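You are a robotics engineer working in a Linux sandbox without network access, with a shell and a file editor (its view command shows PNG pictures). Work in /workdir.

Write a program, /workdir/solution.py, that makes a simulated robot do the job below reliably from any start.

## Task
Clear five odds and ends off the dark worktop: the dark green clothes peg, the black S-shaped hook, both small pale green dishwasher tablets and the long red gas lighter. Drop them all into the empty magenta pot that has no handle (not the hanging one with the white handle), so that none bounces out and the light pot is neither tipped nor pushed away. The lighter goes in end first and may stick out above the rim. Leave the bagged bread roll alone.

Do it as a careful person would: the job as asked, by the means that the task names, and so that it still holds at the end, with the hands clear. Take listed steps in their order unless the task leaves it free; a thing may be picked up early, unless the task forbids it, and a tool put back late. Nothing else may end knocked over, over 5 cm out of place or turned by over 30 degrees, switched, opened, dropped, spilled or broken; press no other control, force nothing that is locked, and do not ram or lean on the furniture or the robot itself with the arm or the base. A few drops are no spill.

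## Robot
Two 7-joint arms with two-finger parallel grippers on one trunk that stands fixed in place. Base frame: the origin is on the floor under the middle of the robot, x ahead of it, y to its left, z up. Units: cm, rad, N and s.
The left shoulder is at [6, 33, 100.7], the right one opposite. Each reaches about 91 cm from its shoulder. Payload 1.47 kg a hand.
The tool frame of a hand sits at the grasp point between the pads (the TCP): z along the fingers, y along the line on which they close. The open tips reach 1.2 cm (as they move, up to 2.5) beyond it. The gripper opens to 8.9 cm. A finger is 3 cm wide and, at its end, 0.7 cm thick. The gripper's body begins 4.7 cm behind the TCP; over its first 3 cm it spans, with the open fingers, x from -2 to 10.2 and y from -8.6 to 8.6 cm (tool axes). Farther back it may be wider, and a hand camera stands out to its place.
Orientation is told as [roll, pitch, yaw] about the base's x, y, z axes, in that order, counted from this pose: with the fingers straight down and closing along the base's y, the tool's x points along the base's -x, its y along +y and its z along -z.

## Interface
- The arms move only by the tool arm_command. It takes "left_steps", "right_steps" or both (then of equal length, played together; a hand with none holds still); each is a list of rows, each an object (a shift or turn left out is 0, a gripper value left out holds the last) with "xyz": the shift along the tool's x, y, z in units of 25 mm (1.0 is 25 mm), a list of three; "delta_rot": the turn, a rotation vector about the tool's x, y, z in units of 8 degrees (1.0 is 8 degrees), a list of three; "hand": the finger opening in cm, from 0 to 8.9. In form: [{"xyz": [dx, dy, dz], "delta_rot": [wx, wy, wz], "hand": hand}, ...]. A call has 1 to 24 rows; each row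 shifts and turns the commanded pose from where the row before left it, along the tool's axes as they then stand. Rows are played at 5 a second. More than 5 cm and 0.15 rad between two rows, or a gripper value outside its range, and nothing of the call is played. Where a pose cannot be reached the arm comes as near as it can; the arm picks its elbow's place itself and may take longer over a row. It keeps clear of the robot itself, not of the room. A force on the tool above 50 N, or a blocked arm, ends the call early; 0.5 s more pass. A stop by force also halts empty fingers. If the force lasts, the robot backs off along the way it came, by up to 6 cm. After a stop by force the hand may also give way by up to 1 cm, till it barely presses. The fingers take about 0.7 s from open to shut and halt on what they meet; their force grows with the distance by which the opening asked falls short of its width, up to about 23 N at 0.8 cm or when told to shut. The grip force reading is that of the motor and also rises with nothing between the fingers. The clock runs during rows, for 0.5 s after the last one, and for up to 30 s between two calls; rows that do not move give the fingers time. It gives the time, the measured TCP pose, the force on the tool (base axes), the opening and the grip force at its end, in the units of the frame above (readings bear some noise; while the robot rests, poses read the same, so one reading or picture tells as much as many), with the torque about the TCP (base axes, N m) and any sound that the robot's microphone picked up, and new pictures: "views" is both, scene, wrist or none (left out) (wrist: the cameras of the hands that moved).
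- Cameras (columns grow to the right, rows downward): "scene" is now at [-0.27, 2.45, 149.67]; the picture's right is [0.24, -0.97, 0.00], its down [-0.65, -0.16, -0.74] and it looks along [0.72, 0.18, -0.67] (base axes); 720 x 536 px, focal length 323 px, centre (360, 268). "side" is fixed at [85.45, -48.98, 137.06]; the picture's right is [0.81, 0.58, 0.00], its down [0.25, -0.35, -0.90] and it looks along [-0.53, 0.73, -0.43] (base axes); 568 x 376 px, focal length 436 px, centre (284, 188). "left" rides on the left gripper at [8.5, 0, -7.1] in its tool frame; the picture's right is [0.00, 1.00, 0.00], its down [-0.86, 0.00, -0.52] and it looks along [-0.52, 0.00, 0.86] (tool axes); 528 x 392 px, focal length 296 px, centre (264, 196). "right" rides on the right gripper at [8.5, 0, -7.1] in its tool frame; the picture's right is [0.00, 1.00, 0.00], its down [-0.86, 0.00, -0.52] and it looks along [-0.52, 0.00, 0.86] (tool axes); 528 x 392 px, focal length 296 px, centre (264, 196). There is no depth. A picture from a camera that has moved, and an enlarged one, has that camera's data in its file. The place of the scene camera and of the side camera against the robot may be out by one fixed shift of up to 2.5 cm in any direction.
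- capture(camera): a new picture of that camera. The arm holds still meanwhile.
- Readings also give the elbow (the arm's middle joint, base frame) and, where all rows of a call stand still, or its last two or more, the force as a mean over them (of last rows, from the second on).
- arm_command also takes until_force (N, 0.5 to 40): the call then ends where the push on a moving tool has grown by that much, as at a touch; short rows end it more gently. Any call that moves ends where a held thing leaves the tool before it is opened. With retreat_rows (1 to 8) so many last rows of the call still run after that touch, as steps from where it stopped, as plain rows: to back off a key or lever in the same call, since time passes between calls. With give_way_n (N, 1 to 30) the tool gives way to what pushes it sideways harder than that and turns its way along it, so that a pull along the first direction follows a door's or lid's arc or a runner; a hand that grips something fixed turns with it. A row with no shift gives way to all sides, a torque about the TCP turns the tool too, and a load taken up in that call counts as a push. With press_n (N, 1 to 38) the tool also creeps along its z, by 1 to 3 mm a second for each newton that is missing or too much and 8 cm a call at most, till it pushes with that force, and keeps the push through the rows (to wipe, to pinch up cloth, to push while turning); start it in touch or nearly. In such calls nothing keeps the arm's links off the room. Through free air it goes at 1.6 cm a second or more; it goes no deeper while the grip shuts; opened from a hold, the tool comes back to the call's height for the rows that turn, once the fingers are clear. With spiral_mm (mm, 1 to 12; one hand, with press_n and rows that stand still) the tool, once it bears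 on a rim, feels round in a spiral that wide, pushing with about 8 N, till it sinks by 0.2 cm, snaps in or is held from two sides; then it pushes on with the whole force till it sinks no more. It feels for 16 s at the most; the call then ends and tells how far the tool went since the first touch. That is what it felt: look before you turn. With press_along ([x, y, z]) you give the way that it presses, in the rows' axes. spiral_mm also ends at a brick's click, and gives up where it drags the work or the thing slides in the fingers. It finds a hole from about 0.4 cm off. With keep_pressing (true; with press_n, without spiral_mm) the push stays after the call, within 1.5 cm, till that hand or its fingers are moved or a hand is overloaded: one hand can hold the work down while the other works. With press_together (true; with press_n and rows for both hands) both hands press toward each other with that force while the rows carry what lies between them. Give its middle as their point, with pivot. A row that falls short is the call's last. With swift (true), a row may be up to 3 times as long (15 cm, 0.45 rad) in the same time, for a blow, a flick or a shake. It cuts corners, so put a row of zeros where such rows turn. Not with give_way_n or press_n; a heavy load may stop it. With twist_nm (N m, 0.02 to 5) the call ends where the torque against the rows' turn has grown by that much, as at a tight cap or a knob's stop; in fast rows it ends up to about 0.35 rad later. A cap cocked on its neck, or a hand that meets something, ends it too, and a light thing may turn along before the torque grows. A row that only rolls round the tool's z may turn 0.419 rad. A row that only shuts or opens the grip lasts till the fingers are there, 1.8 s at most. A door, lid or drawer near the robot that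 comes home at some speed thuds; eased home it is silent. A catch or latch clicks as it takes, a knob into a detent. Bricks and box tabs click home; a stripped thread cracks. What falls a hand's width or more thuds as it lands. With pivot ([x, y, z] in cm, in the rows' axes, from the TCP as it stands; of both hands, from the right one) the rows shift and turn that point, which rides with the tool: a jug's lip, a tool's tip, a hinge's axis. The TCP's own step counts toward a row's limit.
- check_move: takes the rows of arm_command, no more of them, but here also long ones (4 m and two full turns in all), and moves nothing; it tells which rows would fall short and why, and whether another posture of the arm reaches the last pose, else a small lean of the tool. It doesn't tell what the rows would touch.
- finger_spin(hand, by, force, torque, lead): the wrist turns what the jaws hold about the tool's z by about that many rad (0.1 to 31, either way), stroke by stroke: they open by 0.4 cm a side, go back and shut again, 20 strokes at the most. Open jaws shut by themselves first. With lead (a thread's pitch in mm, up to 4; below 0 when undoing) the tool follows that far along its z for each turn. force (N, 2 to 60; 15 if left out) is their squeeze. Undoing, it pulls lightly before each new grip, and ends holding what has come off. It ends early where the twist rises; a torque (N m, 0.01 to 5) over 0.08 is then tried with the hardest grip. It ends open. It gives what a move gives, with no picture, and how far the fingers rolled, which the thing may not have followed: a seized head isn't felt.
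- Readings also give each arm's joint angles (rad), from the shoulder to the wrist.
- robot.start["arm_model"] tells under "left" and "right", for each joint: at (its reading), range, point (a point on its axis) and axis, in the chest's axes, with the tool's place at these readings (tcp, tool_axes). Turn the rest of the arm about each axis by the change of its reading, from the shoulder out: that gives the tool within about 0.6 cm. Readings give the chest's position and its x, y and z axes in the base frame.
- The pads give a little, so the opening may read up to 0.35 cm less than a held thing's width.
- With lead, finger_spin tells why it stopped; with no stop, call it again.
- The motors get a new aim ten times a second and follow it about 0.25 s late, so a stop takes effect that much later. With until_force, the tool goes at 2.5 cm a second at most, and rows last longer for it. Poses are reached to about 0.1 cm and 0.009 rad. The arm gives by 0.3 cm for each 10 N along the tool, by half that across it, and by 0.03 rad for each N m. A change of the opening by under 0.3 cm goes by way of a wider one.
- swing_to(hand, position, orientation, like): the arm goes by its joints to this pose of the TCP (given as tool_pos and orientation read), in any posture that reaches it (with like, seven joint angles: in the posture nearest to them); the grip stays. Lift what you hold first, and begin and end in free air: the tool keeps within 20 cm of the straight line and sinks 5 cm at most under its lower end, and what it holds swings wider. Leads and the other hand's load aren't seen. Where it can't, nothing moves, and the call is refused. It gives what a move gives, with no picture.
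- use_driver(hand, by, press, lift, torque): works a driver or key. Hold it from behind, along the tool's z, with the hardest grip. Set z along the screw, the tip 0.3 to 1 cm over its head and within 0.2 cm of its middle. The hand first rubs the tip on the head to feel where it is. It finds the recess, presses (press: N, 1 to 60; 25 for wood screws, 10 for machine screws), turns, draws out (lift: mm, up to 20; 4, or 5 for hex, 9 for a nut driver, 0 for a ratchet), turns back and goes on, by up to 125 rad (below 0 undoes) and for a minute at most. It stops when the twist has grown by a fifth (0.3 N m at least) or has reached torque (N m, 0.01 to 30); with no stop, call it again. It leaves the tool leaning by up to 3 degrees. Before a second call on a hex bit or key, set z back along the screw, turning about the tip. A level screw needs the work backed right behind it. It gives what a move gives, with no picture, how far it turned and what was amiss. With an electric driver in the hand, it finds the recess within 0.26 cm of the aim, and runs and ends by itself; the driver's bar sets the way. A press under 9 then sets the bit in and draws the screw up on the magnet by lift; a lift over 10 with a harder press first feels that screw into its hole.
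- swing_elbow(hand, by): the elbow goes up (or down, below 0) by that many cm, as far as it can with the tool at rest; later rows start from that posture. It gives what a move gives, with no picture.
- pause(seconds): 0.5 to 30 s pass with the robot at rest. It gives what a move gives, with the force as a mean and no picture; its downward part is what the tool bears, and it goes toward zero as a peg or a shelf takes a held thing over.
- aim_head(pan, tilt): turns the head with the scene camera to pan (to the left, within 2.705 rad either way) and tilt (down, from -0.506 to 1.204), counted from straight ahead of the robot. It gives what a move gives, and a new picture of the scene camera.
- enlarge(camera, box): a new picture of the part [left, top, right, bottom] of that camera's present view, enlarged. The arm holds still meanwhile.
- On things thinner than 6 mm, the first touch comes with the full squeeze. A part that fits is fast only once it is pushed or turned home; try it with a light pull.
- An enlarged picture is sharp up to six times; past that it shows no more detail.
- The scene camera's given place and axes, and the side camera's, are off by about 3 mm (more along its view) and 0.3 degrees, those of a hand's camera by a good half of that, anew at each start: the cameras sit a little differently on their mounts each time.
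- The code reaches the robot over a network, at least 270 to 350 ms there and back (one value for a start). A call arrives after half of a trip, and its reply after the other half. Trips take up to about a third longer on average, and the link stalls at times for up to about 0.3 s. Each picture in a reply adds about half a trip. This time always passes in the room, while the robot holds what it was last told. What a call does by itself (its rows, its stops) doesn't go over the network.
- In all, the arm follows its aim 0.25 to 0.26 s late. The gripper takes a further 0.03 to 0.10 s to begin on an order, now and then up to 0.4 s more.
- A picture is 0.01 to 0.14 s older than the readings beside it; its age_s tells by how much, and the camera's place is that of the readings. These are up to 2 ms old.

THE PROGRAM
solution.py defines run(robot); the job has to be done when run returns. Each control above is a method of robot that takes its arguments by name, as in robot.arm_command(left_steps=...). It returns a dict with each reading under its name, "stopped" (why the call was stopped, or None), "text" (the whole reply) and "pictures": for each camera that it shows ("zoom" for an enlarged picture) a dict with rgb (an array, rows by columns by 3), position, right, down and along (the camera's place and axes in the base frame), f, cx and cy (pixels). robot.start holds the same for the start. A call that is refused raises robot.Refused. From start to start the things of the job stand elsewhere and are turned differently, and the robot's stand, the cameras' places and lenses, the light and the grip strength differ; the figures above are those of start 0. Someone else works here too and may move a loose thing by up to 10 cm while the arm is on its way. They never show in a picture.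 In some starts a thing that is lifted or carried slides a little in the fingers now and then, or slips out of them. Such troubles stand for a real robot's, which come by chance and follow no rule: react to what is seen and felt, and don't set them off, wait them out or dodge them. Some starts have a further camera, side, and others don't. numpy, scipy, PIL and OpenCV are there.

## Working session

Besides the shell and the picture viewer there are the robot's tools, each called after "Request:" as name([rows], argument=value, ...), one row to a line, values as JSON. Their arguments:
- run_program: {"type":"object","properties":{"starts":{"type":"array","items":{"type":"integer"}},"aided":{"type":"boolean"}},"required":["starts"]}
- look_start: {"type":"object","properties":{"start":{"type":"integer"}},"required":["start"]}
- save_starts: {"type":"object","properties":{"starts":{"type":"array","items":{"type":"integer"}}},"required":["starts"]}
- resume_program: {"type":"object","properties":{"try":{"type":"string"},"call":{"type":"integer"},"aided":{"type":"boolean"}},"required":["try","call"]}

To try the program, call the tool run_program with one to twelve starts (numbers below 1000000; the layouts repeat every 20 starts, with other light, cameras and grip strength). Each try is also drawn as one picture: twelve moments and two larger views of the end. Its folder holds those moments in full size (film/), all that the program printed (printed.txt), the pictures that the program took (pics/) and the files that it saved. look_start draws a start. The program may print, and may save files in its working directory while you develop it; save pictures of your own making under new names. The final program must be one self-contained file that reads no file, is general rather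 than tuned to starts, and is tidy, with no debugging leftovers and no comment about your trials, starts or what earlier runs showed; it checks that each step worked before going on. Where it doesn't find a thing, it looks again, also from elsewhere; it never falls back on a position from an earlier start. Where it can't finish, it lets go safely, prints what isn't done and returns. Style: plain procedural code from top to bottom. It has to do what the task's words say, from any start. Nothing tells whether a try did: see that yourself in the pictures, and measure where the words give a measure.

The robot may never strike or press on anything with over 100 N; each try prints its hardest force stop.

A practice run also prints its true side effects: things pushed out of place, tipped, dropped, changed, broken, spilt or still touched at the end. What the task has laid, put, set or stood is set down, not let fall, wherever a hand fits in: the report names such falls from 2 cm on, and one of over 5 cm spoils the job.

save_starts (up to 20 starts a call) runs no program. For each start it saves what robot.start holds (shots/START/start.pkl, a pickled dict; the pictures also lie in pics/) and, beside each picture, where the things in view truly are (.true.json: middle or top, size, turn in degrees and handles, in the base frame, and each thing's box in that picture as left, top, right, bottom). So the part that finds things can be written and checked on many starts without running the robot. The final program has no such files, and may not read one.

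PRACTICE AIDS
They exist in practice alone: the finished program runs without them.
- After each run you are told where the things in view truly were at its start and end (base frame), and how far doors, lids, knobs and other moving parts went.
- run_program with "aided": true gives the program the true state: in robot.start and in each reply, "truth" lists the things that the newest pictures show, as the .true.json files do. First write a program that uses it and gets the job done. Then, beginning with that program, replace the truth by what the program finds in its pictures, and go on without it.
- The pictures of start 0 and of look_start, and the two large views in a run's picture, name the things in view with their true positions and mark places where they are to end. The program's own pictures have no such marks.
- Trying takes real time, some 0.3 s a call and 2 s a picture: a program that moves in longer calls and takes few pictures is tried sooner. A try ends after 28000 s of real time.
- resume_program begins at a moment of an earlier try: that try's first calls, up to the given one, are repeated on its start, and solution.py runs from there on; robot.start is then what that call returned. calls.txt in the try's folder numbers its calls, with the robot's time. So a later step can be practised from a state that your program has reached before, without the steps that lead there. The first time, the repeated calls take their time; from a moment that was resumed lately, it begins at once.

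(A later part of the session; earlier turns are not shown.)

```bash
cd /workdir && cat parts/1_head.py parts/2_arm.py parts/3_see.py
```

```text
"""Clear a peg, an S-hook, two dishwasher tablets and a gas lighter into the magenta pot.

The right arm does the work; the left one is drawn back. Lengths are in cm and angles in rad.
A pose is [x, y, z, yaw, lean about x, lean about y]; its yaw is not wrapped, so that it also
tells on which side of its stop the last joint is.
"""
import itertools
from functools import partial

import cv2
import numpy as np
from scipy.ndimage import distance_transform_edt, map_coordinates
from scipy.optimize import least_squares
from scipy.spatial.transform import Rotation

UP = np.array([0.0, 0.0, 1.0])
FINGERS_DOWN = np.diag([-1.0, 1.0, -1.0])
OPEN = 8.9
PLATE_BALLS = 24                # how many of the hand's balls make up the finger plates
ARM_SPAN = 63.3                 # shoulder to wrist centre, a little short of stretched
POT_HEIGHT, POT_RIM, POT_FOOT = 11.5, 5.25, 3.95
LIGHTER_LENGTH, LIGHTER_HOLD = 19.9, 16.0
POT_FLOOR = np.stack(np.meshgrid(*[np.arange(-4.5, 4.55, 0.15)] * 2, [0.3], indexing="ij"), -1)[:, :, 0]

# The kitchen round the work as boxes (low corner, high corner), measured from the point where the
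# front edge of the worktop meets the line of the sink's left edge. That point is found by sight.
FITTINGS = np.array([
    [[12.3, 31.8, 12.5], [15.1, 40.0, 20.0]],       # handle of the paddle board
    [[11.3, 38.6, 6.0], [17.7, 66.0, 26.5]],        # boards in their holder
    [[14.2, 38.0, 0.0], [59.7, 66.0, 45.0]],        # dish rack
    [[15.2, 31.0, 15.5], [25.7, 40.0, 29.0]],       # hanging mug
    [[32.7, 30.5, 12.0], [45.7, 40.0, 28.0]],       # hanging jug
    [[28.7, 34.0, 24.0], [43.7, 40.0, 42.0]],       # gloves
    [[46.7, 28.0, 0.0], [59.7, 40.0, 40.0]],        # cutlery holders
    [[44.2, 13.5, 0.0], [59.7, 28.0, 9.0]],         # bowl with sponges
    [[44.7, -4.0, 0.0], [59.7, 13.0, 34.0]],        # jar of utensils
    [[42.7, -8.0, 0.0], [53.7, -1.0, 14.0]],        # tap
    [[30.7, -18.0, 7.0], [46.7, -4.0, 15.0]],       # spout
    [[43.7, -6.0, 36.0], [59.7, 10.0, 54.0]],       # hanging pot
    [[21.7, -90.0, 52.0], [59.7, 66.0, 120.0]],     # wall cupboards
    [[55.7, -90.0, 0.0], [73.2, 66.0, 120.0]],      # back wall
    [[-76.8, 65.0, -90.0], [73.2, 82.0, 120.0]],    # side wall
    [[-0.3, 46.5, 0.0], [12.7, 60.0, 5.5]],         # bread roll
])
BOTTLE = np.array([31.9, 22.2, 0.0])

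HOOK_WIRE = np.array([
    [0.3, 1.8, 0.8], [1.1, 1.6, 0.5], [1.9, 1.2, 0.3], [2.5, 0.6, 0.2], [2.7, -0.3, 0.2], [2.4, -1.1, 0.3],
    [1.8, -1.7, 0.5], [0.9, -1.8, 0.8], [0.1, -1.4, 0.9], [-0.6, -0.8, 0.8], [-1.3, -0.5, 0.4], [-2.2, -0.4, 0.2],
    [-3.0, -0.3, 0.5], [-3.3, -0.2, 1.4], [-3.1, -0.2, 2.2], [-2.3, -0.2, 2.7], [-1.4, -0.2, 2.7]])
COMPASS = np.array([[np.cos(a), np.sin(a)] for a in np.radians(np.arange(0, 360, 15))])
ROUNDED = np.sign(COMPASS) * np.abs(COMPASS) ** 0.7

# Points that span the coloured part of each thing, in its own frame.
SHAPES = {
    "pot": np.array([[*(r * way), z] for z, r in ((0, 3.5), (0.4, POT_FOOT), (11.6, POT_RIM)) for way in COMPASS]),
    "lighter": np.array([[a * x, b * y, z] for x, y in ROUNDED for z, a, b in (
        (6.8, 1.4, 1.0), (7.1, 1.75, 1.08), (8.7, 2.12, 1.08), (17.5, 1.15, 1.04), (18.1, 0.6, 0.55))]),
    "tablet": np.array([[x, y, z] for x in (-1.25, 1.25) for y in (-1.75, 1.75) for z in (0.05, 1.4)]),
    "peg": np.array([[x, y, z] for x, z in ((-2.8, 0.2), (-2.8, 2.65), (2.95, 1.3), (2.95, 0.2)) for y in (-0.48, 0.48)]),
    "hook": np.concatenate([HOOK_WIRE, (HOOK_WIRE[1:] + HOOK_WIRE[:-1]) / 2]),
}
# The ways each thing can rest: the turn of its frame, as a rotation vector, and its origin's height.
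RESTS = {
    "pot": [((0, 0, 0), 0)],
    "lighter": [((0, 0, 0), 0), ((1.57, 0, 0), 1.15)],
    "tablet": [((0, 0, 0), 0), ((0, 1.57, 0), 1.3), ((1.57, 0, 0), 1.8)],
    "peg": [((0, 0, 0), 0), ((1.57, 0, 0), 0.6)],
    "hook": [((0, 0, 0), 0), ((2.2, -0.1, 0), 2.05), ((1.5, -0.55, 0), 1.6), ((0.2, 2.6, 0), 1.75), ((-1.6, -0.77, 0), 1.75)],
}
# Each thing as rods (end, end, radius) in its own frame.
RODS = {
    "peg": [((-2.5, 0, 0.7), (2.5, 0, 0.7), 0.7), ((-2.5, 0, 2.0), (2.5, 0, 0.9), 0.7)],
    "hook": [((-2.2, 0, 1.0), (2.0, 0, 0.6), 1.4)],
    "tablet": [((x, -1.2, 0.7), (x, 1.2, 0.7), 0.8) for x in (-0.6, 0.6)],
    "lighter": [((0, 0, 0.5), (0, 0, 7), 0.6), ((0, 0, 8), (0, 0, 18.6), 1.3),
                ((-1.0, 0, 8), (-0.2, 0, 17), 1.15), ((1.0, 0, 8), (0.2, 0, 17), 1.15)],
}
# Where a lying thing may be pinched, in its own frame: place, closing line, width, leeway along the pads, cost.
PINCHES = {
    "peg": [((0, 0, 0.7), (0, 1, 0), 1.2, 1.2, 0.0),
            ((1.2, 0, 0.8), (0.11, 0, 1), 1.9, 0.4, 0.0),
            ((0.1, 0, 0.7), (1, 0, 0), 6.0, 0.4, 1.2)],
    "hook": [((-2.9, -0.2, 1.4), (0, 1, 0), 0.5, 0.3, 0.0),
             ((1.6, 0, 0.5), (0, 0, 1), 0.9, 0.4, 0.0),
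             ((0.9, 0, 0.1), (0, 1, 0), 3.9, 0.2, 0.9),
             ((-0.3, -0.2, 0.2), (1, 0, 0), 6.3, 0.3, 1.5)],
    "tablet": [((0, 0, 0.7), (1, 0, 0), 2.6, 0.9, 0.0),
               ((0, 0, 0.7), (0, 1, 0), 3.6, 0.6, 0.1),
               ((0, 0, 0.7), (0, 0, 1), 1.4, 0.6, 0.0)],
    "lighter": [((0, 0, 15.5), (1, 0, 0), 3.0, 0.6, 0.0),
                ((0, 0, 7.8), (1, 0, 0), 4.1, 0.2, 0.1)],
}
WANTED = ["peg", "hook", "tablet", "tablet", "lighter"]

# ---------------------------------------------------------------- poses and the arm

def unit(v):
    return v / np.maximum(np.linalg.norm(v, axis=-1, keepdims=True), 1e-9)


def turn(vector):
    """Rotation matrices for an array of rotation vectors."""
    vector = np.asarray(vector, float)
    return Rotation.from_rotvec(vector.reshape(-1, 3)).as_matrix().reshape(vector.shape[:-1] + (3, 3))


def axes_of(pose):
    """The tool's axes (as columns) at an array of poses."""
    lean = np.concatenate([pose[..., 4:6], np.zeros(pose.shape[:-1] + (1,))], -1)
    return turn(lean) @ turn(pose[..., 3:4] * UP) @ FINGERS_DOWN


def pose_of(job, position, axes, last_joint=0.0):
    """Poses for TCP positions and tool axes, with the yaw that suits that last joint angle."""
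    pivot = np.cross(-UP, axes[..., 2])
    lean = unit(pivot) * np.arccos(np.clip(-axes[..., 2, 2], -1, 1))[..., None]
    level = turn(-lean) @ axes @ FINGERS_DOWN
    yaw = np.arctan2(level[..., 1, 0], level[..., 0, 0])
    out = position - job["shoulder"]
    wanted = np.arctan2(out[..., 1], out[..., 0]) - np.pi - last_joint
    yaw = yaw + 2 * np.pi * np.round((wanted - yaw) / (2 * np.pi))
    return np.concatenate([position, yaw[..., None], lean[..., :2]], -1)


def tool_of(reply, hand):
    """A hand's TCP and tool axes as the readings give them."""
    axes = Rotation.from_euler("xyz", reply[hand + "_orientation"]).as_matrix() @ FINGERS_DOWN
    return np.array(reply[hand + "_tool_pos"]), axes


def shifted(pose, shift):
    return pose + np.concatenate([shift, np.zeros_like(shift)], -1)


def forward(job, joints, hand="right"):
    """TCP, tool axes, joint points and joint axes for rows of joint angles."""
    model = job["model"][hand]
    spin = np.tile(np.eye(3), (len(joints), 1, 1))
    shift = np.tile(job["chest"], (len(joints), 1))
    points, axes = [], []
    for i in range(7):
        point, axis = np.array(model["point"][i]), unit(np.array(model["axis"][i]))
        points.append(spin @ point + shift)
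        axes.append(spin @ axis)
        spin = spin @ turn(axis * (joints[:, i, None] - model["at"][i]))
        shift = points[-1] - spin @ point
    return (spin @ np.array(model["tcp"]) + shift, spin @ np.array(model["tool_axes"]).T,
            np.stack(points, 1), np.stack(axes, 1))


def follow(job, joints, paths):
    """Predict the arm along paths (path, step, pose) from these joint angles.

    Gives the joint angles and joint points at every step, and for each path whether the arm
    follows it smoothly and within its ranges.
    """
    low, high = np.array(job["model"]["right"]["range"]).T
    low, high = low + 0.08, high - 0.08
    low[3] = 0.62
    low, high = np.minimum(low, joints), np.maximum(high, joints)
    now = np.tile(joints, (len(paths), 1))
    aims = axes_of(paths)
    good = np.ones(len(paths), bool)
    trace, links = [], []
    for k in range(paths.shape[1]):
        before = now
        for _ in range(2):
            tcp, axes, points, hinges = forward(job, now)
            twist = Rotation.from_matrix(aims[:, k] @ axes.transpose(0, 2, 1)).as_rotvec()
            error = np.concatenate([(paths[:, k, :3] - tcp) / 100, twist], 1)
            jac = np.concatenate([np.cross(hinges, tcp[:, None] - points) / 100, hinges], 2)
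            gram = jac.transpose(0, 2, 1) @ jac + 1e-6 * np.eye(6)
            now = now + np.clip((jac @ np.linalg.solve(gram, error[..., None]))[..., 0], -0.5, 0.5)
        good &= np.abs(error[:, :3]).max(1) < 0.005
        good &= np.abs(now - before).max(1) < 0.4
        good &= ((now > low - 0.01) & (now < high + 0.01)).all(1)
        trace.append(now)
        links.append(points)
    return np.stack(trace, 1), np.stack(links, 1), good


def wrist_centre(job, poses, axes):
    """Where the wrist centre is when the forearm comes straight from the shoulder."""
    along = axes[..., 2]
    heel = poses[..., :3] - 24.7 * along
    back = job["shoulder"] + 4 * UP - heel
    return heel + 7.6 * unit(back - along * (back * along).sum(-1, keepdims=True))


def within_reach(job, poses):
    wrist = wrist_centre(job, poses, axes_of(poses))
    out = poses[..., :3] - job["shoulder"]
    last_joint = np.arctan2(out[..., 1], out[..., 0]) - np.pi - poses[..., 3]
    return (np.linalg.norm(wrist - job["shoulder"], axis=-1) < ARM_SPAN) & (np.abs(last_joint) < 2.95)


def tip_reach(gap):
    """How far the finger tips stand beyond the TCP at this opening."""
    return np.sqrt(5.5 ** 2 - (gap / 2 - 0.9) ** 2) - 2.99


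def lowest_tip(axes, gap):
    """Height of the lowest corner of the finger tips, from the TCP."""
    corners = np.array([(x, side * (gap / 2 + 0.4), tip_reach(gap)) for x in (-1.5, 1.5) for side in (-1, 1)])
    return (axes[..., 2, :] @ corners.T).min(-1)


def hand_balls(gap):
    """The hand as balls (x, y, z, radius) in the tool frame, the finger plates first."""
    tip, half = tip_reach(gap), gap / 2
    swing = np.arcsin((half - 0.9) / 5.5) + 0.46
    knuckle = np.array([3.3 + 5.0 * np.sin(swing), -9.1 + 5.0 * np.cos(swing)])
    heel = np.array([half + 2.6, tip - 6.1])
    side = [(x, half + 0.35, tip - z, 0.36) for x in (-1.15, -0.4, 0.4, 1.15) for z in (0.35, 1.2, 2.1)]
    side += [(x, half + 0.7, tip - z, 0.62) for x in (-0.9, 0.0, 0.9) for z in (2.35, 3.4)]
    side += [(x, half + 1.1, tip - 4.6, 0.75) for x in (-0.9, 0.0, 0.9)]
    side += [(x, half + 1.8, tip - 5.4, 0.75) for x in (-0.7, 0.7)]
    side += [(0, *at, 0.85) for at in (heel, knuckle, (heel + knuckle) / 2, (knuckle + [3.5, -9.1]) / 2)]
    side += [(x, y, -5.9, 1.25) for x in (-1.2, 1.2) for y in (1.2, 3.6)]
    side += [(x, 3.4, z, 1.7) for x, z in ((-1.2, -8), (1.2, -8), (-1.7, -10.5), (1.7, -10.5), (-2, -13), (2, -13))]
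    side += [(0, 1.2, -9, 3.1), (0, 1.0, -12.5, 3.8), (0, 4.3, -16, 1.3)]
    side += [(x, 0.5, z, 1.1) for x, z in ((8.0, -7.2), (9.2, -6.7), (8.7, -8.8), (9.8, -8.1))]
    middle = [(6.8, 0, -10, 0.9), (5, 0, -11.2, 0.9), (0, 0, -16, 4.2), (0, 0, -20, 4.6), (0, 0, -24.5, 5.2)]
    mirrored = [(x, -y, z, r) for x, y, z, r in side]
    return np.array([ball for pair in zip(side, mirrored) for ball in pair] + middle)


def jaw_balls(gap):
    """The space that the fingers close over, as balls in the tool frame."""
    across = np.linspace(-gap / 2, gap / 2, int(gap) + 3)[1:-1]
    return np.array([(x, y, tip_reach(gap) - z, 0.45) for x in (-1, 0, 1) for y in across for z in (0.6, 2.2)])



# ---------------------------------------------------------------- seeing

def project(view, points):
    """Pixel places and depths of points."""
    offset = points - view["position"]
    depth = np.maximum(offset @ view["along"], 0.5)
    flat = np.stack([offset @ view["right"], offset @ view["down"]], -1)
    return flat * (view["f"] / depth)[..., None] + [view["cx"] - 0.5, view["cy"] - 0.5], depth


def sight_line(view, pixel):
    x, y = (pixel + 0.5 - [view["cx"], view["cy"]]) / view["f"]
    return unit(view["along"] + x * view["right"] + y * view["down"])


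def at_height(view, pixel, height):
    """The point at that height which a pixel shows."""
    line = sight_line(view, pixel)
    return view["position"] + line * (height - view["position"][2]) / min(line[2], -0.05)


def sample(view, image, points, outside):
    """The image's values where the points show."""
    pixels, _ = project(view, points)
    column, row = np.moveaxis(np.round(pixels).astype(int), -1, 0)
    inside = (column >= 0) & (column < image.shape[1]) & (row >= 0) & (row < image.shape[0])
    return np.where(inside, image[np.where(inside, row, 0), np.where(inside, column, 0)], outside)


def silhouette(view, points):
    """Mask of the convex outline of some points."""
    mask = np.zeros(view["rgb"].shape[:2], np.uint8)
    pixels = np.clip(project(view, points)[0], -9000, 9000)
    return cv2.fillConvexPoly(mask, cv2.convexHull(np.round(pixels).astype(np.int32)), 1) > 0


def morph(image, operation, size):
    kernel = cv2.getStructuringElement(cv2.MORPH_ELLIPSE, (int(size) | 1, int(size) | 1))
    return cv2.morphologyEx(image.astype(np.uint8), operation, kernel).astype(image.dtype)


def hands_mask(job, view):
    """Where the picture shows one of the two hands."""
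    mask = np.zeros(view["rgb"].shape[:2], bool)
    for hand in ("left", "right"):
        tcp, axes = tool_of(job["reply"], hand)
        balls = hand_balls(job["reply"][hand + "_finger_gap"])
        own = np.linalg.norm(tcp - view["position"]) < 13
        side, depth = balls[:, 1], balls[:, 2] - balls[0, 2]
        parts = [(sign * side > 0) & band for sign in (-1, 1)
                 for band in (depth > -3.5, (depth < -2.5) & (depth > -6.5) & (np.abs(balls[:, 0]) < 1.1))]
        for part in parts + ([] if own else [depth < -4]):
            corners = balls[part, None, :3] + balls[part, None, 3:] * np.concatenate([np.eye(3), -np.eye(3)])
            points = tcp + corners.reshape(-1, 3) @ axes.T
            if own or ((points - view["position"]) @ view["along"]).min() > 3:
                mask |= silhouette(view, points)
    return morph(mask, cv2.MORPH_DILATE, 9)


def worktop_mask(job, view):
    """Where the picture shows the stretch of worktop between the sink and the wall."""
    x, y = np.meshgrid(np.linspace(0.7, 44, 25), np.linspace(0.7, 46, 25))
    points = job["corner"] + np.stack([x.ravel(), y.ravel(), 0 * x.ravel()], 1)
    return silhouette(view, points)


def develop(job, picture):
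    """A hand camera's picture with masks for the things' colours, for thin dark lines and for the hands."""
    view = {key: np.asarray(value) for key, value in picture.items()}
    smooth = cv2.GaussianBlur(view["rgb"].astype(np.float32) / 255, (0, 0), 0.7)
    hue, colour, light = np.moveaxis(cv2.cvtColor(smooth, cv2.COLOR_RGB2HSV), -1, 0)
    view["light"], view["hands"] = light, hands_mask(job, view)
    view["magenta"] = (hue > 305) & (hue < 341) & (colour > 0.6) & (light > 0.09)
    scale = view["f"] * max(-view["along"][2], 0.7) / max(view["position"][2] - job["corner"][2], 10)
    grey = np.uint8(255 * light)
    ground = cv2.medianBlur(grey, int(min(9 * scale, 151)) | 1) / 255
    view["green"] = (hue > 65) & (hue < 135) & (colour > 0.12) & (light > 0.25)
    teal = (hue > 140) & (hue < 181) & (colour > 0.17) & (light > 0.06)
    white = (colour < 0.2) & (light > 1.9 * ground) & (light > 0.33) & worktop_mask(job, view)
    masks = {
        "pot": view["magenta"],
        "lighter": ((hue > 343) | (hue < 4)) & (colour > 0.45) & (light > 0.3),
        "tablet": morph(view["green"] & (colour < 0.45) | white, cv2.MORPH_OPEN, max(0.55 * scale, 3)),
        "peg": teal & morph(morph(teal & (colour > 0.33), cv2.MORPH_OPEN, 3), cv2.MORPH_DILATE, 2.4 * scale),
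    }
    view["masks"] = {kind: morph(morph(mask, cv2.MORPH_OPEN, 3), cv2.MORPH_CLOSE, 25 if kind == "lighter" else 7)
                     for kind, mask in masks.items()}
    view["coloured"] = morph(np.any(list(view["masks"].values()), 0), cv2.MORPH_DILATE, 5)
    beside = np.minimum(morph(grey, cv2.MORPH_CLOSE, max(0.85 * scale, 7)), 1.1 * cv2.medianBlur(grey, int(2 * scale) | 1))
    darkness = np.clip((beside - grey) / (beside + 5), 0, 0.4) * ~(view["coloured"] | view["hands"])
    view["darkness"], view["scale"] = cv2.GaussianBlur(darkness, (0, 0), 0.08 * scale), scale
    return view


def outlines(view, kind, least=25):
    """The patches of a kind's colour, largest first.

    Each comes with how far it reaches in every compass direction, and whether something may be
    hiding its true edge there.
    """
    mask = view["masks"][kind]
    cover = view["hands"].copy()
    for other in ("pot", "lighter") if kind != "pot" else ("lighter", "tablet", "peg"):
        if other != kind:
            cover |= view["masks"][other]
    cover[[0, -1]] = cover[:, [0, -1]] = True
    cover = morph(cover, cv2.MORPH_DILATE, 7)
    _, labels, stats, middles = cv2.connectedComponentsWithStats(mask.astype(np.uint8))
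    found = []
    for i in 1 + np.argsort(-stats[1:, cv2.CC_STAT_AREA]):
        if stats[i, cv2.CC_STAT_AREA] < least:
            break
        rows, columns = np.nonzero(labels == i)
        reach = np.stack([columns, rows], 1) @ COMPASS.T
        cut = ((reach > reach.max(0) - 1) & cover[rows, columns, None]).any(0)
        found.append({"view": view, "middle": middles[i], "area": len(rows), "reach": reach.max(0) + 0.3, "cut": cut})
    return found


def main_outlines(views, kind):
    """The largest patch of the pot's or the lighter's colour below each camera; the hanging pot is above."""
    found = []
    for view in views:
        found += [outline for outline in outlines(view, kind, 120) if sight_line(view, outline["middle"])[2] < -0.05][:1]
    return found


def points_of(thing):
    """The thing's points in the base frame; of a tablet only the upper part is bright."""
    points = thing["at"] + SHAPES[thing["kind"]] @ thing["axes"].T
    if thing["kind"] == "tablet":
        points[:, 2] = np.maximum(points[:, 2], points[:, 2].max() - 0.7)
    return points


def misfit(thing, seen):
    """By how much the thing overreaches each outline in each direction, in units of the likely error."""
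    errors = []
    for outline in seen:
        pixels, depth = project(outline["view"], points_of(thing))
        over = ((pixels @ COMPASS.T).max(0) - outline["reach"]) * depth.mean() / outline["view"]["f"]
        errors.append(np.where(outline["cut"] & (over > 0), 0.02, 1) * over / (0.17 + 0.002 * depth.mean()))
    return np.concatenate(errors)


def error_of(thing, seen):
    """The mean misfit along the edges that are in clear view."""
    errors = misfit(thing, seen)
    telling = (errors < 0) | ~np.concatenate([outline["cut"] for outline in seen])
    return np.abs(errors).sum() / max(telling.sum(), 6)


def fit(place, guess, spread, seen):
    """Adjust the numbers that `place` makes a thing from, within their likely spread, to match the outlines."""
    def residuals(numbers):
        return np.concatenate([misfit(place(numbers), seen), (numbers - guess) / spread])

    thing = place(least_squares(residuals, guess, loss="soft_l1", max_nfev=25, xtol=1e-4).x)
    return {**thing, "error": error_of(thing, seen), "seen": seen}


def resting(job, kind, rest, numbers):
    """A thing in one of its ways of resting, at yaw, x, y and, if given, that much above the worktop's height."""
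    tilt, height = RESTS[kind][rest]
    at = np.array([*numbers[1:3], job["corner"][2] + height + sum(numbers[3:])])
    return {"kind": kind, "rest": rest, "at": at, "axes": turn(numbers[0] * UP) @ turn(tilt)}


def placings(job, kind, rest, view, pixel, count):
    """The yaw, x and y, for so many yaws, that bring a resting thing's middle to that pixel."""
    middle = points_of(resting(job, kind, rest, np.zeros(3))).mean(0)
    spot = at_height(view, pixel, middle[2])
    return [np.array([yaw, *(spot - turn(yaw * UP) @ middle)[:2]]) for yaw in np.arange(count) * 2 * np.pi / count]


def fit_resting(job, kind, seen):
    """The resting thing that best matches these outlines."""
    fits = []
    for rest in range(len(RESTS[kind])):
        place = partial(resting, job, kind, rest)
        guesses = placings(job, kind, rest, seen[0]["view"], seen[0]["middle"], 1 if kind == "pot" else 18)
        guesses.sort(key=lambda guess: error_of(place(guess), seen))
        fits += [fit(place, np.append(guess, 0), np.array([3, 30, 30, 0.15]), seen) for guess in guesses[:3]]
    return min(fits, key=lambda thing: thing["error"] + 0.3 * (thing["rest"] > 0))


def fit_leaning(guess, seen):
    """The lighter shifted and turned freely about its middle to match the outlines."""
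    middle = points_of(guess).mean(0)

    def place(numbers):
        spin = turn(numbers[3:])
        return {**guess, "at": middle + numbers[:3] + spin @ (guess["at"] - middle), "axes": spin @ guess["axes"]}

    return fit(place, np.zeros(6), np.repeat([2, 0.4], 3), seen)


def fit_held(job, held, views):
    """The held lighter slid and swivelled between the pads to match the views."""
    def place(numbers):
        spin = turn([0, numbers[2], 0])
        return in_room(job, {**held, "at": spin @ held["at"] + [numbers[0], 0, numbers[1]], "axes": spin @ held["axes"]})

    seen = []
    for view in views:
        middle = project(view, points_of(in_room(job, held)).mean(0))[0]
        seen += sorted(outlines(view, "lighter", 120), key=lambda outline: np.linalg.norm(outline["middle"] - middle))[:1]
    fitted = fit(place, np.zeros(3), np.array([0.4, 0.4, 0.15]), seen) if seen else None
    print("   held", len(seen), fitted and (round(fitted["error"], 2), fitted["at"] - in_room(job, held)["at"]))  # DEBUG
    return in_hand(job, fitted) if fitted and fitted["error"] < 2 else held


def on_worktop(job, point):
    x, y = (point - job["corner"])[:2]
    return -1 < x < 44 and (-1.5 < y < (46 if x < 13 else 38) or x < 8 and -40 < y < 0)


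def in_sight(job, view, points, but=None):
    """Whether the camera looks well down on a point, or on each of many, with nothing known in between."""
    lines = points + np.multiply.outer(np.linspace(0, 0.9, 60), view["position"] - points)
    tall = [thing for thing in job["things"] if thing["kind"] == "lighter" and thing is not but]
    room = obstacles({**job, "things": tall, "left_arm": []}, margin=-0.2)
    steep = unit(view["position"] - points)[..., 2] > 0.42
    return steep & ~sample(view, view["hands"], points, True) & (distance(room, lines).min(0) > 0)


def darkness_at(image, pixels):
    return map_coordinates(image, [pixels[..., 1], pixels[..., 0]], order=1)


def rocked(job, hook, change):
    """The hook shifted in x and y and turned about its middle, still resting on the worktop."""
    middle, spin = points_of(hook).mean(0), turn(change[2:])
    hook = {**hook, "at": middle + [*change[:2], 0] + spin @ (hook["at"] - middle), "axes": spin @ hook["axes"]}
    return {**hook, "at": hook["at"] + (job["corner"][2] + 0.2 - points_of(hook)[:, 2].min()) * UP}


def hook_guesses(job, view):
    """Rough placings of the hook: where it was, and each way of resting where thin dark lines crowd."""
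    guesses = [old for old in job["things"] if old["kind"] == "hook"]
    crowd = cv2.GaussianBlur(np.float32(view["darkness"] > 0.2), (0, 0), 1.5 * view["scale"]) * worktop_mask(job, view)
    peaks = np.argwhere((crowd > 0.03) & (crowd == cv2.dilate(crowd, np.ones((31, 31)))))[:, ::-1]
    peaks = [peak for peak in peaks if in_sight(job, view, at_height(view, peak, job["corner"][2] + 1))]
    shifts = np.stack(grid(*[np.linspace(-2.2, 2.2, 21) * view["scale"]] * 2), 1)
    for peak in sorted(peaks, key=lambda peak: -crowd[peak[1], peak[0]])[:4]:
        for rest in range(len(RESTS["hook"])):
            hooks = [resting(job, "hook", rest, guess) for guess in placings(job, "hook", rest, view, peak, 48)]
            wires = np.array([project(view, points_of(hook)[:len(HOOK_WIRE)])[0] for hook in hooks])
            scores = darkness_at(view["darkness"], wires[:, None] + shifts[:, None]).mean(-1)
            yaw, shift = np.unravel_index(scores.argmax(), scores.shape)
            if scores.max() > 0.17:
                guesses.append(resting(job, "hook", rest, placings(job, "hook", rest, view, peak + shifts[shift], 48)[yaw]))
    return guesses


def find_hook(job, view):
    """The hook where its wire best follows thin dark lines on the worktop, in a list of one or none."""
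    def lightness(change, guess, image):
        pixels = project(view, points_of(rocked(job, guess, change)))[0]
        return np.concatenate([0.45 - darkness_at(image, pixels), 0.7 * change[2:4]])

    soft = np.maximum(0.9 * view["darkness"], cv2.GaussianBlur(
        cv2.dilate(view["darkness"], np.ones((3, 3))), (0, 0), 0.25 * view["scale"]))
    fits = []
    for guess in hook_guesses(job, view):
        change = np.zeros(5)
        for image in (soft, view["darkness"]):
            change = least_squares(lightness, change, x_scale=[0.3, 0.3, 0.1, 0.1, 0.1], max_nfev=15, args=(guess, image)).x
        hook = rocked(job, guess, change)
        points = points_of(hook)
        pixels, depth = project(view, points)
        dark = darkness_at(view["darkness"], pixels)
        clear = in_sight(job, view, points) & ~sample(view, view["coloured"], points, True)
        breadth = np.sqrt(np.linalg.eigvalsh(np.cov(pixels.T))[0]) * depth.mean() / view["f"]
        if on_worktop(job, hook["at"]) and clear.mean() > 0.75 and (dark[clear] > 0.16).mean() > 0.88 and breadth > 0.5:
            length = np.linalg.norm(np.diff(pixels[:len(HOOK_WIRE)], axis=0), axis=1).sum()
            fits.append(((dark - 0.12).mean() * length, {**hook, "dbg": (breadth, (dark[clear] > 0.16).mean(), dark[clear].mean(), clear.mean(), change[2:4])}))
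    return [max(fits, key=lambda pair: pair[0])[1]] if fits else []


def is_glare(job, view, tablet):
    """A true tablet lies on grey ground; it shows green or, white side up, is far brighter than that ground."""
    shape = silhouette(view, points_of(tablet))
    ring = morph(shape, cv2.MORPH_DILATE, 11) & ~morph(shape, cv2.MORPH_DILATE, 5)
    ground = max(np.median(view["light"][part]) for part in (ring, ring | worktop_mask(job, view) & ~view["hands"]))
    stands_out = view["green"][shape].mean() > 0.2 or np.median(view["light"][shape]) > 2 * ground
    return not stands_out or view["green"][ring].mean() > 0.45


def find_solids(job, view, kind):
    """The pegs or tablets that a view shows on the worktop."""
    found = []
    for outline in outlines(view, kind):
        spot = at_height(view, outline["middle"], job["corner"][2] + 1)
        area = outline["area"] * (project(view, spot)[1] / view["f"]) ** 2
        if 3 < area < 24 and outline["cut"].mean() < 0.4 and on_worktop(job, spot) and in_sight(job, view, spot):
            found.append(fit_resting(job, kind, [outline]))
    return [thing for thing in found if thing["error"] < 1.1 and not (kind == "tablet" and is_glare(job, view, thing))]


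def inside_of_pot(job, view):
    """The colours over the pot's floor as seen from above, in units of the pot's own brightness."""
    smooth = cv2.GaussianBlur(view["rgb"].astype(np.float32) / 255, (0, 0), 0.7)
    colours = [sample(view, channel, job["pot"]["at"] + POT_FLOOR + UP, 0) for channel in np.moveaxis(smooth, -1, 0)]
    return np.stack(colours, -1) / np.median(view["light"][view["masks"]["pot"]])


def changed_area(before, after):
    """Over what area of the pot's floor the colour is unlike any that was close by before."""
    near = cv2.getStructuringElement(cv2.MORPH_ELLIPSE, (5, 5))
    step = np.maximum(after - cv2.dilate(before, near), cv2.erode(before, near) - after).max(-1)
    return 0.15 ** 2 * ((step > 0.2) & (np.linalg.norm(POT_FLOOR, axis=-1) < 4.2)).sum()


def bare_floor(job, view):
    """How far each point of the pot's floor is from the wall and from what lies on it, as seen from above."""
    bright = np.median(view["light"][view["masks"]["pot"]])
    bare = sample(view, view["magenta"] & (view["light"] > 0.4 * bright), job["pot"]["at"] + POT_FLOOR, False)
    return 0.15 * distance_transform_edt(bare & (np.linalg.norm(POT_FLOOR, axis=-1) < POT_FOOT - 0.1))


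def step_in_light(views, places, along, across):
    """Which of the places has bright before it and dark behind it, all along a line; and how clearly."""
    points = places[:, None] + across
    steps = []
    for view in views:
        light = np.where(view["hands"], np.nan, view["light"])
        before, behind = (sample(view, light, points + side * along, np.nan) for side in (-0.45, 0.45))
        steps.append(np.clip((before - behind) / (before + behind + 0.05), -0.3, 0.3))
    steps = np.concatenate(steps, 1)
    contrast = np.nansum(steps, 1) / (np.isfinite(steps).sum(1) + 15)
    best = (contrast > 0.8 * contrast.max()) & (np.abs(np.arange(len(places)) - contrast.argmax()) < 10)
    return places[best].mean(0) if best.any() else places[0], contrast.max()


def find_corner(job, views):
    """Where the worktop's front edge meets the line of the sink's left edge, or None."""
    ahead, left = np.eye(3)[:2]
    front, sharp = step_in_light(views, job["pot"]["at"] - np.arange(4, 40, 0.1)[:, None] * ahead, ahead,
                                 np.arange(-35, 25, 0.5)[:, None] * left)
    corner, clear = step_in_light(views, front - np.arange(4, 40, 0.1)[:, None] * left, left,
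                                  np.arange(15, 31, 0.25)[:, None] * ahead)
    print("   edges", round(sharp, 2), round(clear, 2))  # DEBUG
    return corner if min(sharp, clear) > 0.12 else None
```

```bash
cd /workdir && cat parts/4_plan.py parts/5_move.py
```

```text
# ---------------------------------------------------------------- obstacles and planning

def rods_of(thing):
    """A thing as rods (end, end, radius) in the base frame."""
    return [(thing["at"] + thing["axes"] @ np.array(a), thing["at"] + thing["axes"] @ np.array(b), r)
            for a, b, r in RODS[thing["kind"]]]


def obstacles(job, but=None, hollow=False, margin=0.4):
    """What the hand must keep off."""
    bottle, broad = job["corner"] + BOTTLE, np.array([2.0, -1.7, 0])
    rods = [(bottle + s * broad + 2 * UP, bottle + s * broad + 13 * UP, 3.2 + margin) for s in (-1, 0, 1)]
    rods += [(bottle + 13 * UP, bottle + 16 * UP, 3.4 + margin), (bottle + 16 * UP, bottle + 22.5 * UP, 2 + margin)]
    rods += job["left_arm"]
    for thing in job["things"]:
        if thing is not but:
            rods += [(a, b, r + (margin + 0.1 if thing["kind"] == "lighter" else -0.3)) for a, b, r in rods_of(thing)]
    return {"boxes": FITTINGS + job["corner"] + np.array([[-margin], [margin]]), "rods": rods, "hollow": hollow,
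            "pot": job["pot"]["at"], "edge": job["corner"][0] - 2, "top": job["corner"][2]}


def distance(room, points):
    """Distance from points to the nearest obstacle other than the worktop."""
    flat = points.reshape(-1, 3).astype(np.float32)
    low, high = flat.min(0), flat.max(0)
    x, y, z = (flat - room["pot"].astype(np.float32)).T
    out = np.hypot(x, y) - POT_FOOT - (POT_RIM - POT_FOOT) * np.minimum(z / POT_HEIGHT, 1)
    out = np.maximum(np.abs(out + 0.1) - 0.1 if room["hollow"] else out, 0)
    best = np.hypot(out, np.maximum(z - POT_HEIGHT, 0))
    for a, b in room["boxes"].astype(np.float32):
        if (np.maximum(a - high, low - b) < 9).all():
            gap = np.maximum(np.maximum(a - flat, flat - b), 0)
            best = np.minimum(best, np.sqrt(np.einsum("ij,ij->i", gap, gap)))
    for a, b, radius in room["rods"]:
        if (np.maximum(np.minimum(a, b) - high, low - np.maximum(a, b)) < 9 + radius).all():
            gap, run = flat - a.astype(np.float32), (b - a).astype(np.float32)
            gap -= np.clip(gap @ run / (run @ run), 0, 1)[:, None] * run
            best = np.minimum(best, np.sqrt(np.einsum("ij,ij->i", gap, gap)) - radius)
    return best.reshape(points.shape[:-1])


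def clearance(job, room, poses, balls, links=None):
    """Least room round hand, load and forearm at an array of poses, counted up to 3 cm.

    The finger plates and the load may come right down to the worktop.
    """
    axes = axes_of(poses)
    points = poses[..., None, :3] + balls[:, :3] @ axes.swapaxes(-1, -2)
    least = (distance(room, points) - balls[:, 3]).min(-1)
    floor = np.hypot(points[..., 2] - room["top"], np.maximum(room["edge"] - points[..., 0], 0))
    floor = np.where((points[..., 2] < room["top"]) & (points[..., 0] > room["edge"]), -floor, floor) - balls[:, 3]
    body = np.zeros(len(balls), bool)
    body[PLATE_BALLS:len(hand_balls(OPEN))] = True
    least = np.minimum(least, floor[..., body].min(-1))
    least = np.minimum(least, np.where(floor[..., ~body].min(-1) < -0.7, -1, 3))
    if links is None:
        wrist = wrist_centre(job, poses, axes)
        elbow = wrist + 35 * unit(job["shoulder"] + 25 * UP - wrist)
    else:
        wrist, elbow = links[..., 4, :], links[..., 3, :]
    arm = wrist[..., None, :] + np.linspace(0, 1, 6)[:, None] * (elbow - wrist)[..., None, :]
    girth = np.array([6.0, 5.5, 5.5, 6.5, 8.0, 9.0])
    floor = np.hypot(np.maximum(arm[..., 2] - room["top"], 0), np.maximum(room["edge"] - arm[..., 0], 0))
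    return np.minimum(least, (np.minimum(distance(room, arm), floor) - girth).min(-1))


def strides(a, b):
    """How many steps of 2 cm or 0.1 rad lie between two poses."""
    change = b - a
    return np.maximum(np.linalg.norm(change[..., :3], axis=-1) / 2, np.linalg.norm(change[..., 3:], axis=-1) / 0.1)


def joined(corners, count=None):
    """Evenly spaced poses along straight legs through the corners."""
    corners = np.array(corners)
    marks = np.concatenate([[0], np.cumsum(strides(corners[:-1], corners[1:]) + 1e-6)])
    at = np.linspace(0, marks[-1], (count or int(marks[-1]) + 1) + 1)[1:]
    return np.stack([np.interp(at, marks, column) for column in corners.T], 1)


def route(job, room, goal, balls, then):
    """Corners of a short free way to the goal from which the arm can go on to the poses `then`, or None."""
    def raised(pose, height, back):
        toward = unit((job["shoulder"] - pose[:3]) * [1, 1, 0])
        return shifted(pose, back * toward + max(height - pose[2], 0) * UP)

    start = job["aim"]
    ways = [[start, goal]]
    middle = (start + goal) / 2
    for height, back in itertools.product(room["top"] + np.array([10, 17, 23, 29, 35]), (0, 7, 15)):
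        first, last = raised(start, height, back), raised(goal, height, back)
        ways += [[start, raised(middle, height, back), goal], [start, first, goal], [start, last, goal],
                 [start, first, last, goal]]
        if back:
            ways.append([start, first, raised(middle, height, 2 * back), last, goal])
    lengths = np.array([strides(np.array(way[:-1]), np.array(way[1:])).sum() for way in ways])
    ends = min(clearance(job, room, np.array([start, goal]), balls).min(), 2.5)
    best = None
    for batch in np.array_split(np.argsort(lengths), [1, 8, 28]):
        paths = np.array([joined(ways[i], int(lengths[batch].max()) + 2) for i in batch])
        steps = paths.shape[1]
        paths = np.concatenate([paths, np.tile(joined([goal, *then]), (len(batch), 1, 1))], 1)
        _, links, good = follow(job, job["joints"], paths)
        if good.any():
            room_left = clearance(job, room, paths[good, :steps], balls, links[good, :steps]).min(1)
            worth = np.minimum(room_left, ends - 0.1) - 0.002 * lengths[batch[good]]
            k = int(np.argmax(worth))
            if best is None or room_left[k] > best[1]:
                best = (ways[batch[good][k]][1:], room_left[k])
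            if best[1] >= ends - 0.1:
                break
    return best[0] if best is not None and best[1] > min(0.3, ends - 0.1) else None


def leaning_axes(closing, pitch, roll):
    """Tool axes that close along that heading, pitched about it and then rolled."""
    zero = np.zeros_like(pitch)
    return (turn((closing - np.pi / 2)[:, None] * UP) @ FINGERS_DOWN
            @ turn(np.stack([zero, pitch, zero], 1)) @ turn(np.stack([roll, zero, zero], 1)))


def grid(*ranges):
    return [column.ravel() for column in np.meshgrid(*ranges, indexing="ij")]


def backed(poses, by):
    return shifted(poses, -by * axes_of(poses)[..., 2])


def ranked(job, room, poses, hovers, cost, balls, least_room=0.15):
    """The poses that are in reach and free, also on the way from their hovers, best first."""
    away = strides(job["aim"], hovers)
    cost = cost + 0.008 * away - 0.3 * np.exp(-away / 2)
    order = np.flatnonzero(within_reach(job, poses) & within_reach(job, hovers))
    order = order[np.argsort(cost[order])][:1500]
    least = np.full(len(order), 3.0)
    for part in (0, 1, 0.5, 0.2, 0.75):
        if len(order):
            least = np.minimum(least, clearance(job, room, poses[order] + part * (hovers - poses)[order], balls))
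            order, least = order[least > least_room], least[least > least_room]
    score = 1.6 * np.minimum(least, 1.0) + 0.5 * np.minimum(least, 2.0) - cost[order]
    return [{"pose": poses[order[k]], "hover": hovers[order[k]], "score": score[k], "clear": least[k]} for k in np.argsort(-score)]


def reachable(job, options, load=np.zeros((0, 4))):
    """The best option to whose hover a way leads, with that way, or None."""
    tried = []
    for option in options:
        if len(tried) < 14 and all(strides(option["hover"], hover) > 1.5 for hover in tried):
            tried.append(option["hover"])
            balls = np.concatenate([hand_balls(option.get("gap", job["reply"]["right_finger_gap"])), load])
            way = route(job, obstacles(job), option["hover"], balls, [option["pose"], option["hover"]])
            if way is not None:
                return {**option, "way": way}
    return None


def view_options(job, spot):
    """Poses whose camera looks down on that spot of the worktop, best first."""
    out = spot - job["shoulder"]
    swerve, slant, height = grid(np.radians([-60, -30, 0, 30, 60]), [0, 0.15, 0.3], [31, 35.5, 40])
    axes = leaning_axes(np.arctan2(out[1], out[0]) - np.pi / 2 + swerve, 0.54 + slant, 0 * slant)
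    camera = spot - (height / np.cos(slant))[:, None] * (axes @ [-0.515, 0, 0.857])
    poses = pose_of(job, camera - axes @ [8.5, 0, -7.1], axes)
    cost = 0.6 * np.abs(swerve) + 6 * slant + 0.1 * np.abs(height - 35.5)
    return ranked(job, obstacles(job), poses, poses, cost, hand_balls(OPEN), least_room=1.5)


def low_grasps(job, place, line, width, leeway, gap, skews):
    """Poses and costs that pinch something low, with the finger tips just off the worktop."""
    heading, top = np.arctan2(line[1], line[0]), min(place[2] - job["corner"][2] + 0.7, 1.8)
    flip, skew, pitch, roll, slide = grid([0, np.pi], np.radians(skews), np.radians(np.arange(-63, 64, 7)),
                                          np.radians([-24, -16, -8, 0, 8, 16, 24]), [-leeway, 0, leeway])
    axes = leaning_axes(heading + flip + skew, pitch, roll)
    height = 0.2 - np.minimum(lowest_tip(axes, width), lowest_tip(axes, gap))
    x, z = grid(np.linspace(-1.4, 1.4, 15), tip_reach(width) - np.linspace(0.1, 2.9, 15))
    plate = np.stack([x, 0 * x, z], 1) @ axes.swapaxes(1, 2)
    touching = plate[..., 2] + (height + np.abs(axes[:, 2, 1]) * width / 2)[:, None] < top
    area = touching.sum(1) * 0.04
    middle = (plate * touching[..., None]).sum(1) / np.maximum(touching.sum(1), 1)[:, None]
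    position = place + slide[:, None] * [-np.sin(heading), np.cos(heading), 0] - middle
    position[:, 2] = job["corner"][2] + height
    cost = 0.9 * np.abs(pitch) + 3.0 * np.abs(roll) + 1.5 * np.abs(skew) + 0.3 * np.abs(slide) + 0.8 * np.maximum(1.2 - area, 0)
    keep = area > 0.45
    return pose_of(job, position[keep], axes[keep]), cost[keep]


def upright_grasps(job, thing):
    """Poses and costs for taking the standing lighter near its top, well above the button."""
    closing, pitch = grid(np.radians(np.arange(0, 360, 10)), np.radians(np.r_[-65:-20:5, 25:70:5]))
    axes = leaning_axes(closing, pitch, 0 * pitch)
    position = thing["at"] + LIGHTER_HOLD * UP - 0.8 * axes[..., 2] * [1, 1, 0]
    broad = axes[..., 1] @ thing["axes"][:, 0]
    cost = 1.2 * np.abs(np.abs(pitch) - 0.75) + 0.8 * np.abs(broad) + 0.4 * (axes[:, 2, 0] < 0)
    return pose_of(job, position, axes), cost


def lying_grasps(job, thing):
    """Families of grasps for a lying thing: opening, poses and costs."""
    families = []
    for place, line, width, leeway, penalty in PINCHES[thing["kind"]]:
        place, line = thing["at"] + thing["axes"] @ place, thing["axes"] @ line
        spares = [(2.0, [-10, 0, 10], 0), (1.2, [0], 0.6)] + [(2.7, [-20, 20], 0), (3.5, [-30, 30], 0)] * (width < 3)
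        for spare, skews, tight in spares * bool(abs(line[2]) < 0.6):
            gap = min(width + 3.5 * abs(line[2]) + spare, OPEN)
            poses, cost = low_grasps(job, place, line, width, leeway, gap, skews)
            if thing["kind"] == "lighter":
                upended = np.arccos(axes_of(poses)[..., 2] @ unit(thing["at"] + 12 * thing["axes"][:, 2] - place))
                poses, cost = poses[upended < 1.25], (cost + 2.5 * np.abs(upended - 0.75))[upended < 1.25]
            families.append((gap, poses, cost + penalty + tight))
    return families


def grasp_options(job, thing):
    """Free grasps of a thing, best first; those like an earlier miss come late."""
    standing = thing["kind"] == "lighter" and thing["rest"] == 0
    options = []
    for gap, poses, cost in [(5.5, *upright_grasps(job, thing))] if standing else lying_grasps(job, thing):
        cost = cost + sum(0.8 * (strides(poses, miss) < 1.5) for miss in job["misses"])
        balls = np.concatenate([hand_balls(gap), jaw_balls(gap)])
        found = ranked(job, obstacles(job, but=thing), poses, backed(poses, 8), cost, balls)
        options += [{**option, "gap": gap} for option in found]
    return sorted(options, key=lambda option: -option["score"])


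def in_hand(job, thing):
    """A thing in the frame of the right tool."""
    axes = axes_of(job["pose"])
    return {**thing, "at": (thing["at"] - job["pose"][:3]) @ axes, "axes": axes.T @ thing["axes"]}


def in_room(job, held):
    """A held thing in the base frame."""
    axes = axes_of(job["pose"])
    return {**held, "at": job["pose"][:3] + axes @ held["at"], "axes": axes @ held["axes"]}


def seated(held, gap):
    """The held lighter as the pads turn it: square to them and midway between them."""
    hold = -held["at"] @ held["axes"][:, 2]
    shaft = unit(held["axes"][:, 2] * [1, 0, 1])
    broad = np.cross([0, 1, 0], shaft) if gap < 2.35 else np.array([0.0, 1.0, 0.0])
    at = (held["at"] + hold * held["axes"][:, 2]) * [1, 0, 1] - hold * shaft
    return {**held, "at": at, "axes": np.stack([broad, np.cross(shaft, broad), shaft], 1)}


def balls_of(thing):
    """A thing as balls (x, y, z, radius)."""
    return np.array([[*(a + part * (b - a)), radius] for a, b, radius in rods_of(thing)
                     for part in np.linspace(0, 1, 2 + int(np.linalg.norm(b - a) / 1.5))])


def drop_options(job, held, gap):
    """Poses that hold a small thing as deep in the mouth of the pot as the hand fits, best first."""
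    closing, pitch, depth, beyond = grid(np.radians(np.arange(0, 360, 20)), np.radians(np.arange(-49, 50, 7)),
                                         [-3.6, -2.8, -2.0, -1.2, -0.4, 0.8, 2.5], [0, 0.8])
    axes, load = leaning_axes(closing, pitch, 0 * pitch), balls_of(held)
    middle = job["pot"]["at"]
    for thing in job["things"]:
        if "rest" not in thing:
            middle = middle - 1.5 * unit((points_of(thing).mean(0) - middle) * [1, 1, 0])
    position = (middle + (POT_HEIGHT + depth)[:, None] * UP
                + beyond[:, None] * unit(axes[..., 2] * [1, 1, 0]) - axes @ load[:, :3].mean(0))
    poses = pose_of(job, position, axes)
    hovers = shifted(backed(poses, 2.5), (3.5 - depth)[:, None] * UP)
    cost = 0.3 * depth + 0.3 * beyond + 0.8 * np.abs(pitch)
    return ranked(job, obstacles(job, hollow=True), poses, hovers, cost, np.concatenate([hand_balls(gap), load]))


def leading_end(held):
    """The end of the held lighter that is farther from the fingers, and the way from it along the lighter."""
    shaft = held["axes"][:, 2]
    if -held["at"] @ shaft > LIGHTER_LENGTH / 2:
        return held["at"], shaft
    return held["at"] + LIGHTER_LENGTH * shaft, -shaft


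def stand_options(job, held, gap, spot):
    """Poses that stand the held lighter on that spot of the pot's floor, leaning close to the wall, best first."""
    end, shaft = leading_end(held)
    side = unit(np.cross([0, 1, 0], shaft))
    heading, toward, lean = grid(np.radians(np.arange(0, 360, 15)), np.radians(np.arange(0, 360, 30)),
                                 np.radians(np.arange(3, 24, 2)))
    leaning = turn(lean[:, None] * np.stack([-np.sin(toward), np.cos(toward), 0 * lean], 1))
    axes = leaning @ turn(heading[:, None] * UP) @ np.stack([side, np.cross(shaft, side), shaft])
    poses = pose_of(job, job["pot"]["at"] + spot - axes @ end, axes)
    hovers = shifted(poses, np.tile((POT_HEIGHT + 1.5) * UP, (len(poses), 1)))
    room, load = obstacles(job, hollow=True), balls_of(held)
    upper = load[(load[:, :3] - end) @ shaft > 5]
    to_wall = (distance(room, poses[:, None, :3] + upper[:, :3] @ axes.swapaxes(1, 2)) - upper[:, 3]).min(1)
    inside = np.linalg.norm(spot[:2] + POT_HEIGHT * leaning[:, :2, 2], axis=1) < POT_RIM - 1
    keep = inside & (to_wall > 0.3)
    cost = 1.5 * to_wall + 2 * lean
    return ranked(job, room, poses[keep], hovers[keep], cost[keep], hand_balls(gap))


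def standing_spots(job):
    """Spots of the pot's floor for the end of the lighter, the freest first."""
    out = np.linalg.norm(POT_FLOOR[..., :2], axis=-1)
    worth = np.where(out < 2.6, np.minimum(job["floor"], 1.3) + 0.05 * out, -1)
    spots = []
    for _ in range(5):
        spots.append(POT_FLOOR[np.unravel_index(worth.argmax(), worth.shape)])
        worth[np.linalg.norm(POT_FLOOR - spots[-1], axis=-1) < 1.5] = -1
    return spots

# ---------------------------------------------------------------- moving

def note(job, reply):
    """Keep the newest readings."""
    job["reply"] = reply
    job["joints"] = np.array(reply["right_joint angles"])
    job["pose"] = pose_of(job, *tool_of(reply, "right"), job["joints"][6])
    if reply["stopped"] or "aim" not in job:
        job["aim"] = job["pose"]
    return reply


def move(job, corners, pace=3.5, **options):
    """Play straight legs through the corners at `pace` cm a row. True if nothing stopped them."""
    poses = [job["aim"]]
    for corner in corners:
        change = corner - poses[-1]
        steps = max(np.linalg.norm(change[:3]) / pace, np.linalg.norm(change[3:]) / 0.1)
        count = int(steps + 1.9) if steps > 1 else 1
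        weights = np.minimum(np.minimum(np.arange(count), np.arange(count)[::-1]) + 0.6, 1)
        poses += list(poses[-1] + np.cumsum(weights)[:, None] / weights.sum() * change)
    poses = np.array(poses)
    axes = axes_of(poses)
    rows = [{"xyz": ((poses[k + 1, :3] - poses[k, :3]) @ axes[k] / 2.5).tolist(),
             "delta_rot": (Rotation.from_matrix(axes[k].T @ axes[k + 1]).as_rotvec() / np.radians(8)).tolist()}
            for k in range(len(poses) - 1)]
    for first in range(0, len(rows), 24):
        job["aim"] = poses[min(first + 24, len(rows))]
        reply = note(job, job["robot"].arm_command(right_steps=rows[first:first + 24], **options))
        print("  mv t", reply["t"], np.round(job["aim"], 2), "err", np.round(job["pose"] - job["aim"], 2), "gap", reply["right_finger_gap"], "F", reply["right_ft_force"], "q", job["joints"].round(2), reply["stopped"])  # DEBUG
        if reply["stopped"]:
            return False
    return True


def set_gap(job, gap):
    reply = note(job, job["robot"].arm_command(right_steps=[{"hand": float(gap)}]))
    print("  gap", gap, reply["right_finger_gap"], reply["right_grasp_force"], reply["right_ft_force"], reply["stopped"])  # DEBUG
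    return reply["right_finger_gap"]


def swing(job, hand, joints):
    """Bring an arm into a posture by its joints. True if it got there."""
    tcp, axes, _, _ = forward(job, np.array([joints]), hand)
    angles = Rotation.from_matrix(axes[0] @ FINGERS_DOWN).as_euler("xyz")
    try:
        reply = job["robot"].swing_to(hand=hand, position=tcp[0].tolist(), orientation=angles.tolist(), like=joints)
    except job["robot"].Refused:
        return False
    print("  swing t", reply["t"], hand, reply[hand + "_joint angles"], reply[hand + "_tool_pos"], reply["stopped"])  # DEBUG
    return not note(job, reply)["stopped"]


def park_left_arm(job):
    """Draw the left arm back, the elbow first away from the side wall, its camera on the worktop."""
    swing(job, "left", [-0.05, -0.25, 0.2, 1.6, 0.0, 1.8, -2.4])
    swing(job, "left", [-0.5, -1.31, 0.0, 2.71, 0.68, 1.48, 1.95])
    tcp, axes, _, _ = forward(job, np.array([job["reply"]["left_joint angles"]]), "left")
    job["left_arm"] = [(tcp[0] - 4 * axes[0][:, 2], tcp[0] - 25 * axes[0][:, 2], 12.0)]
```

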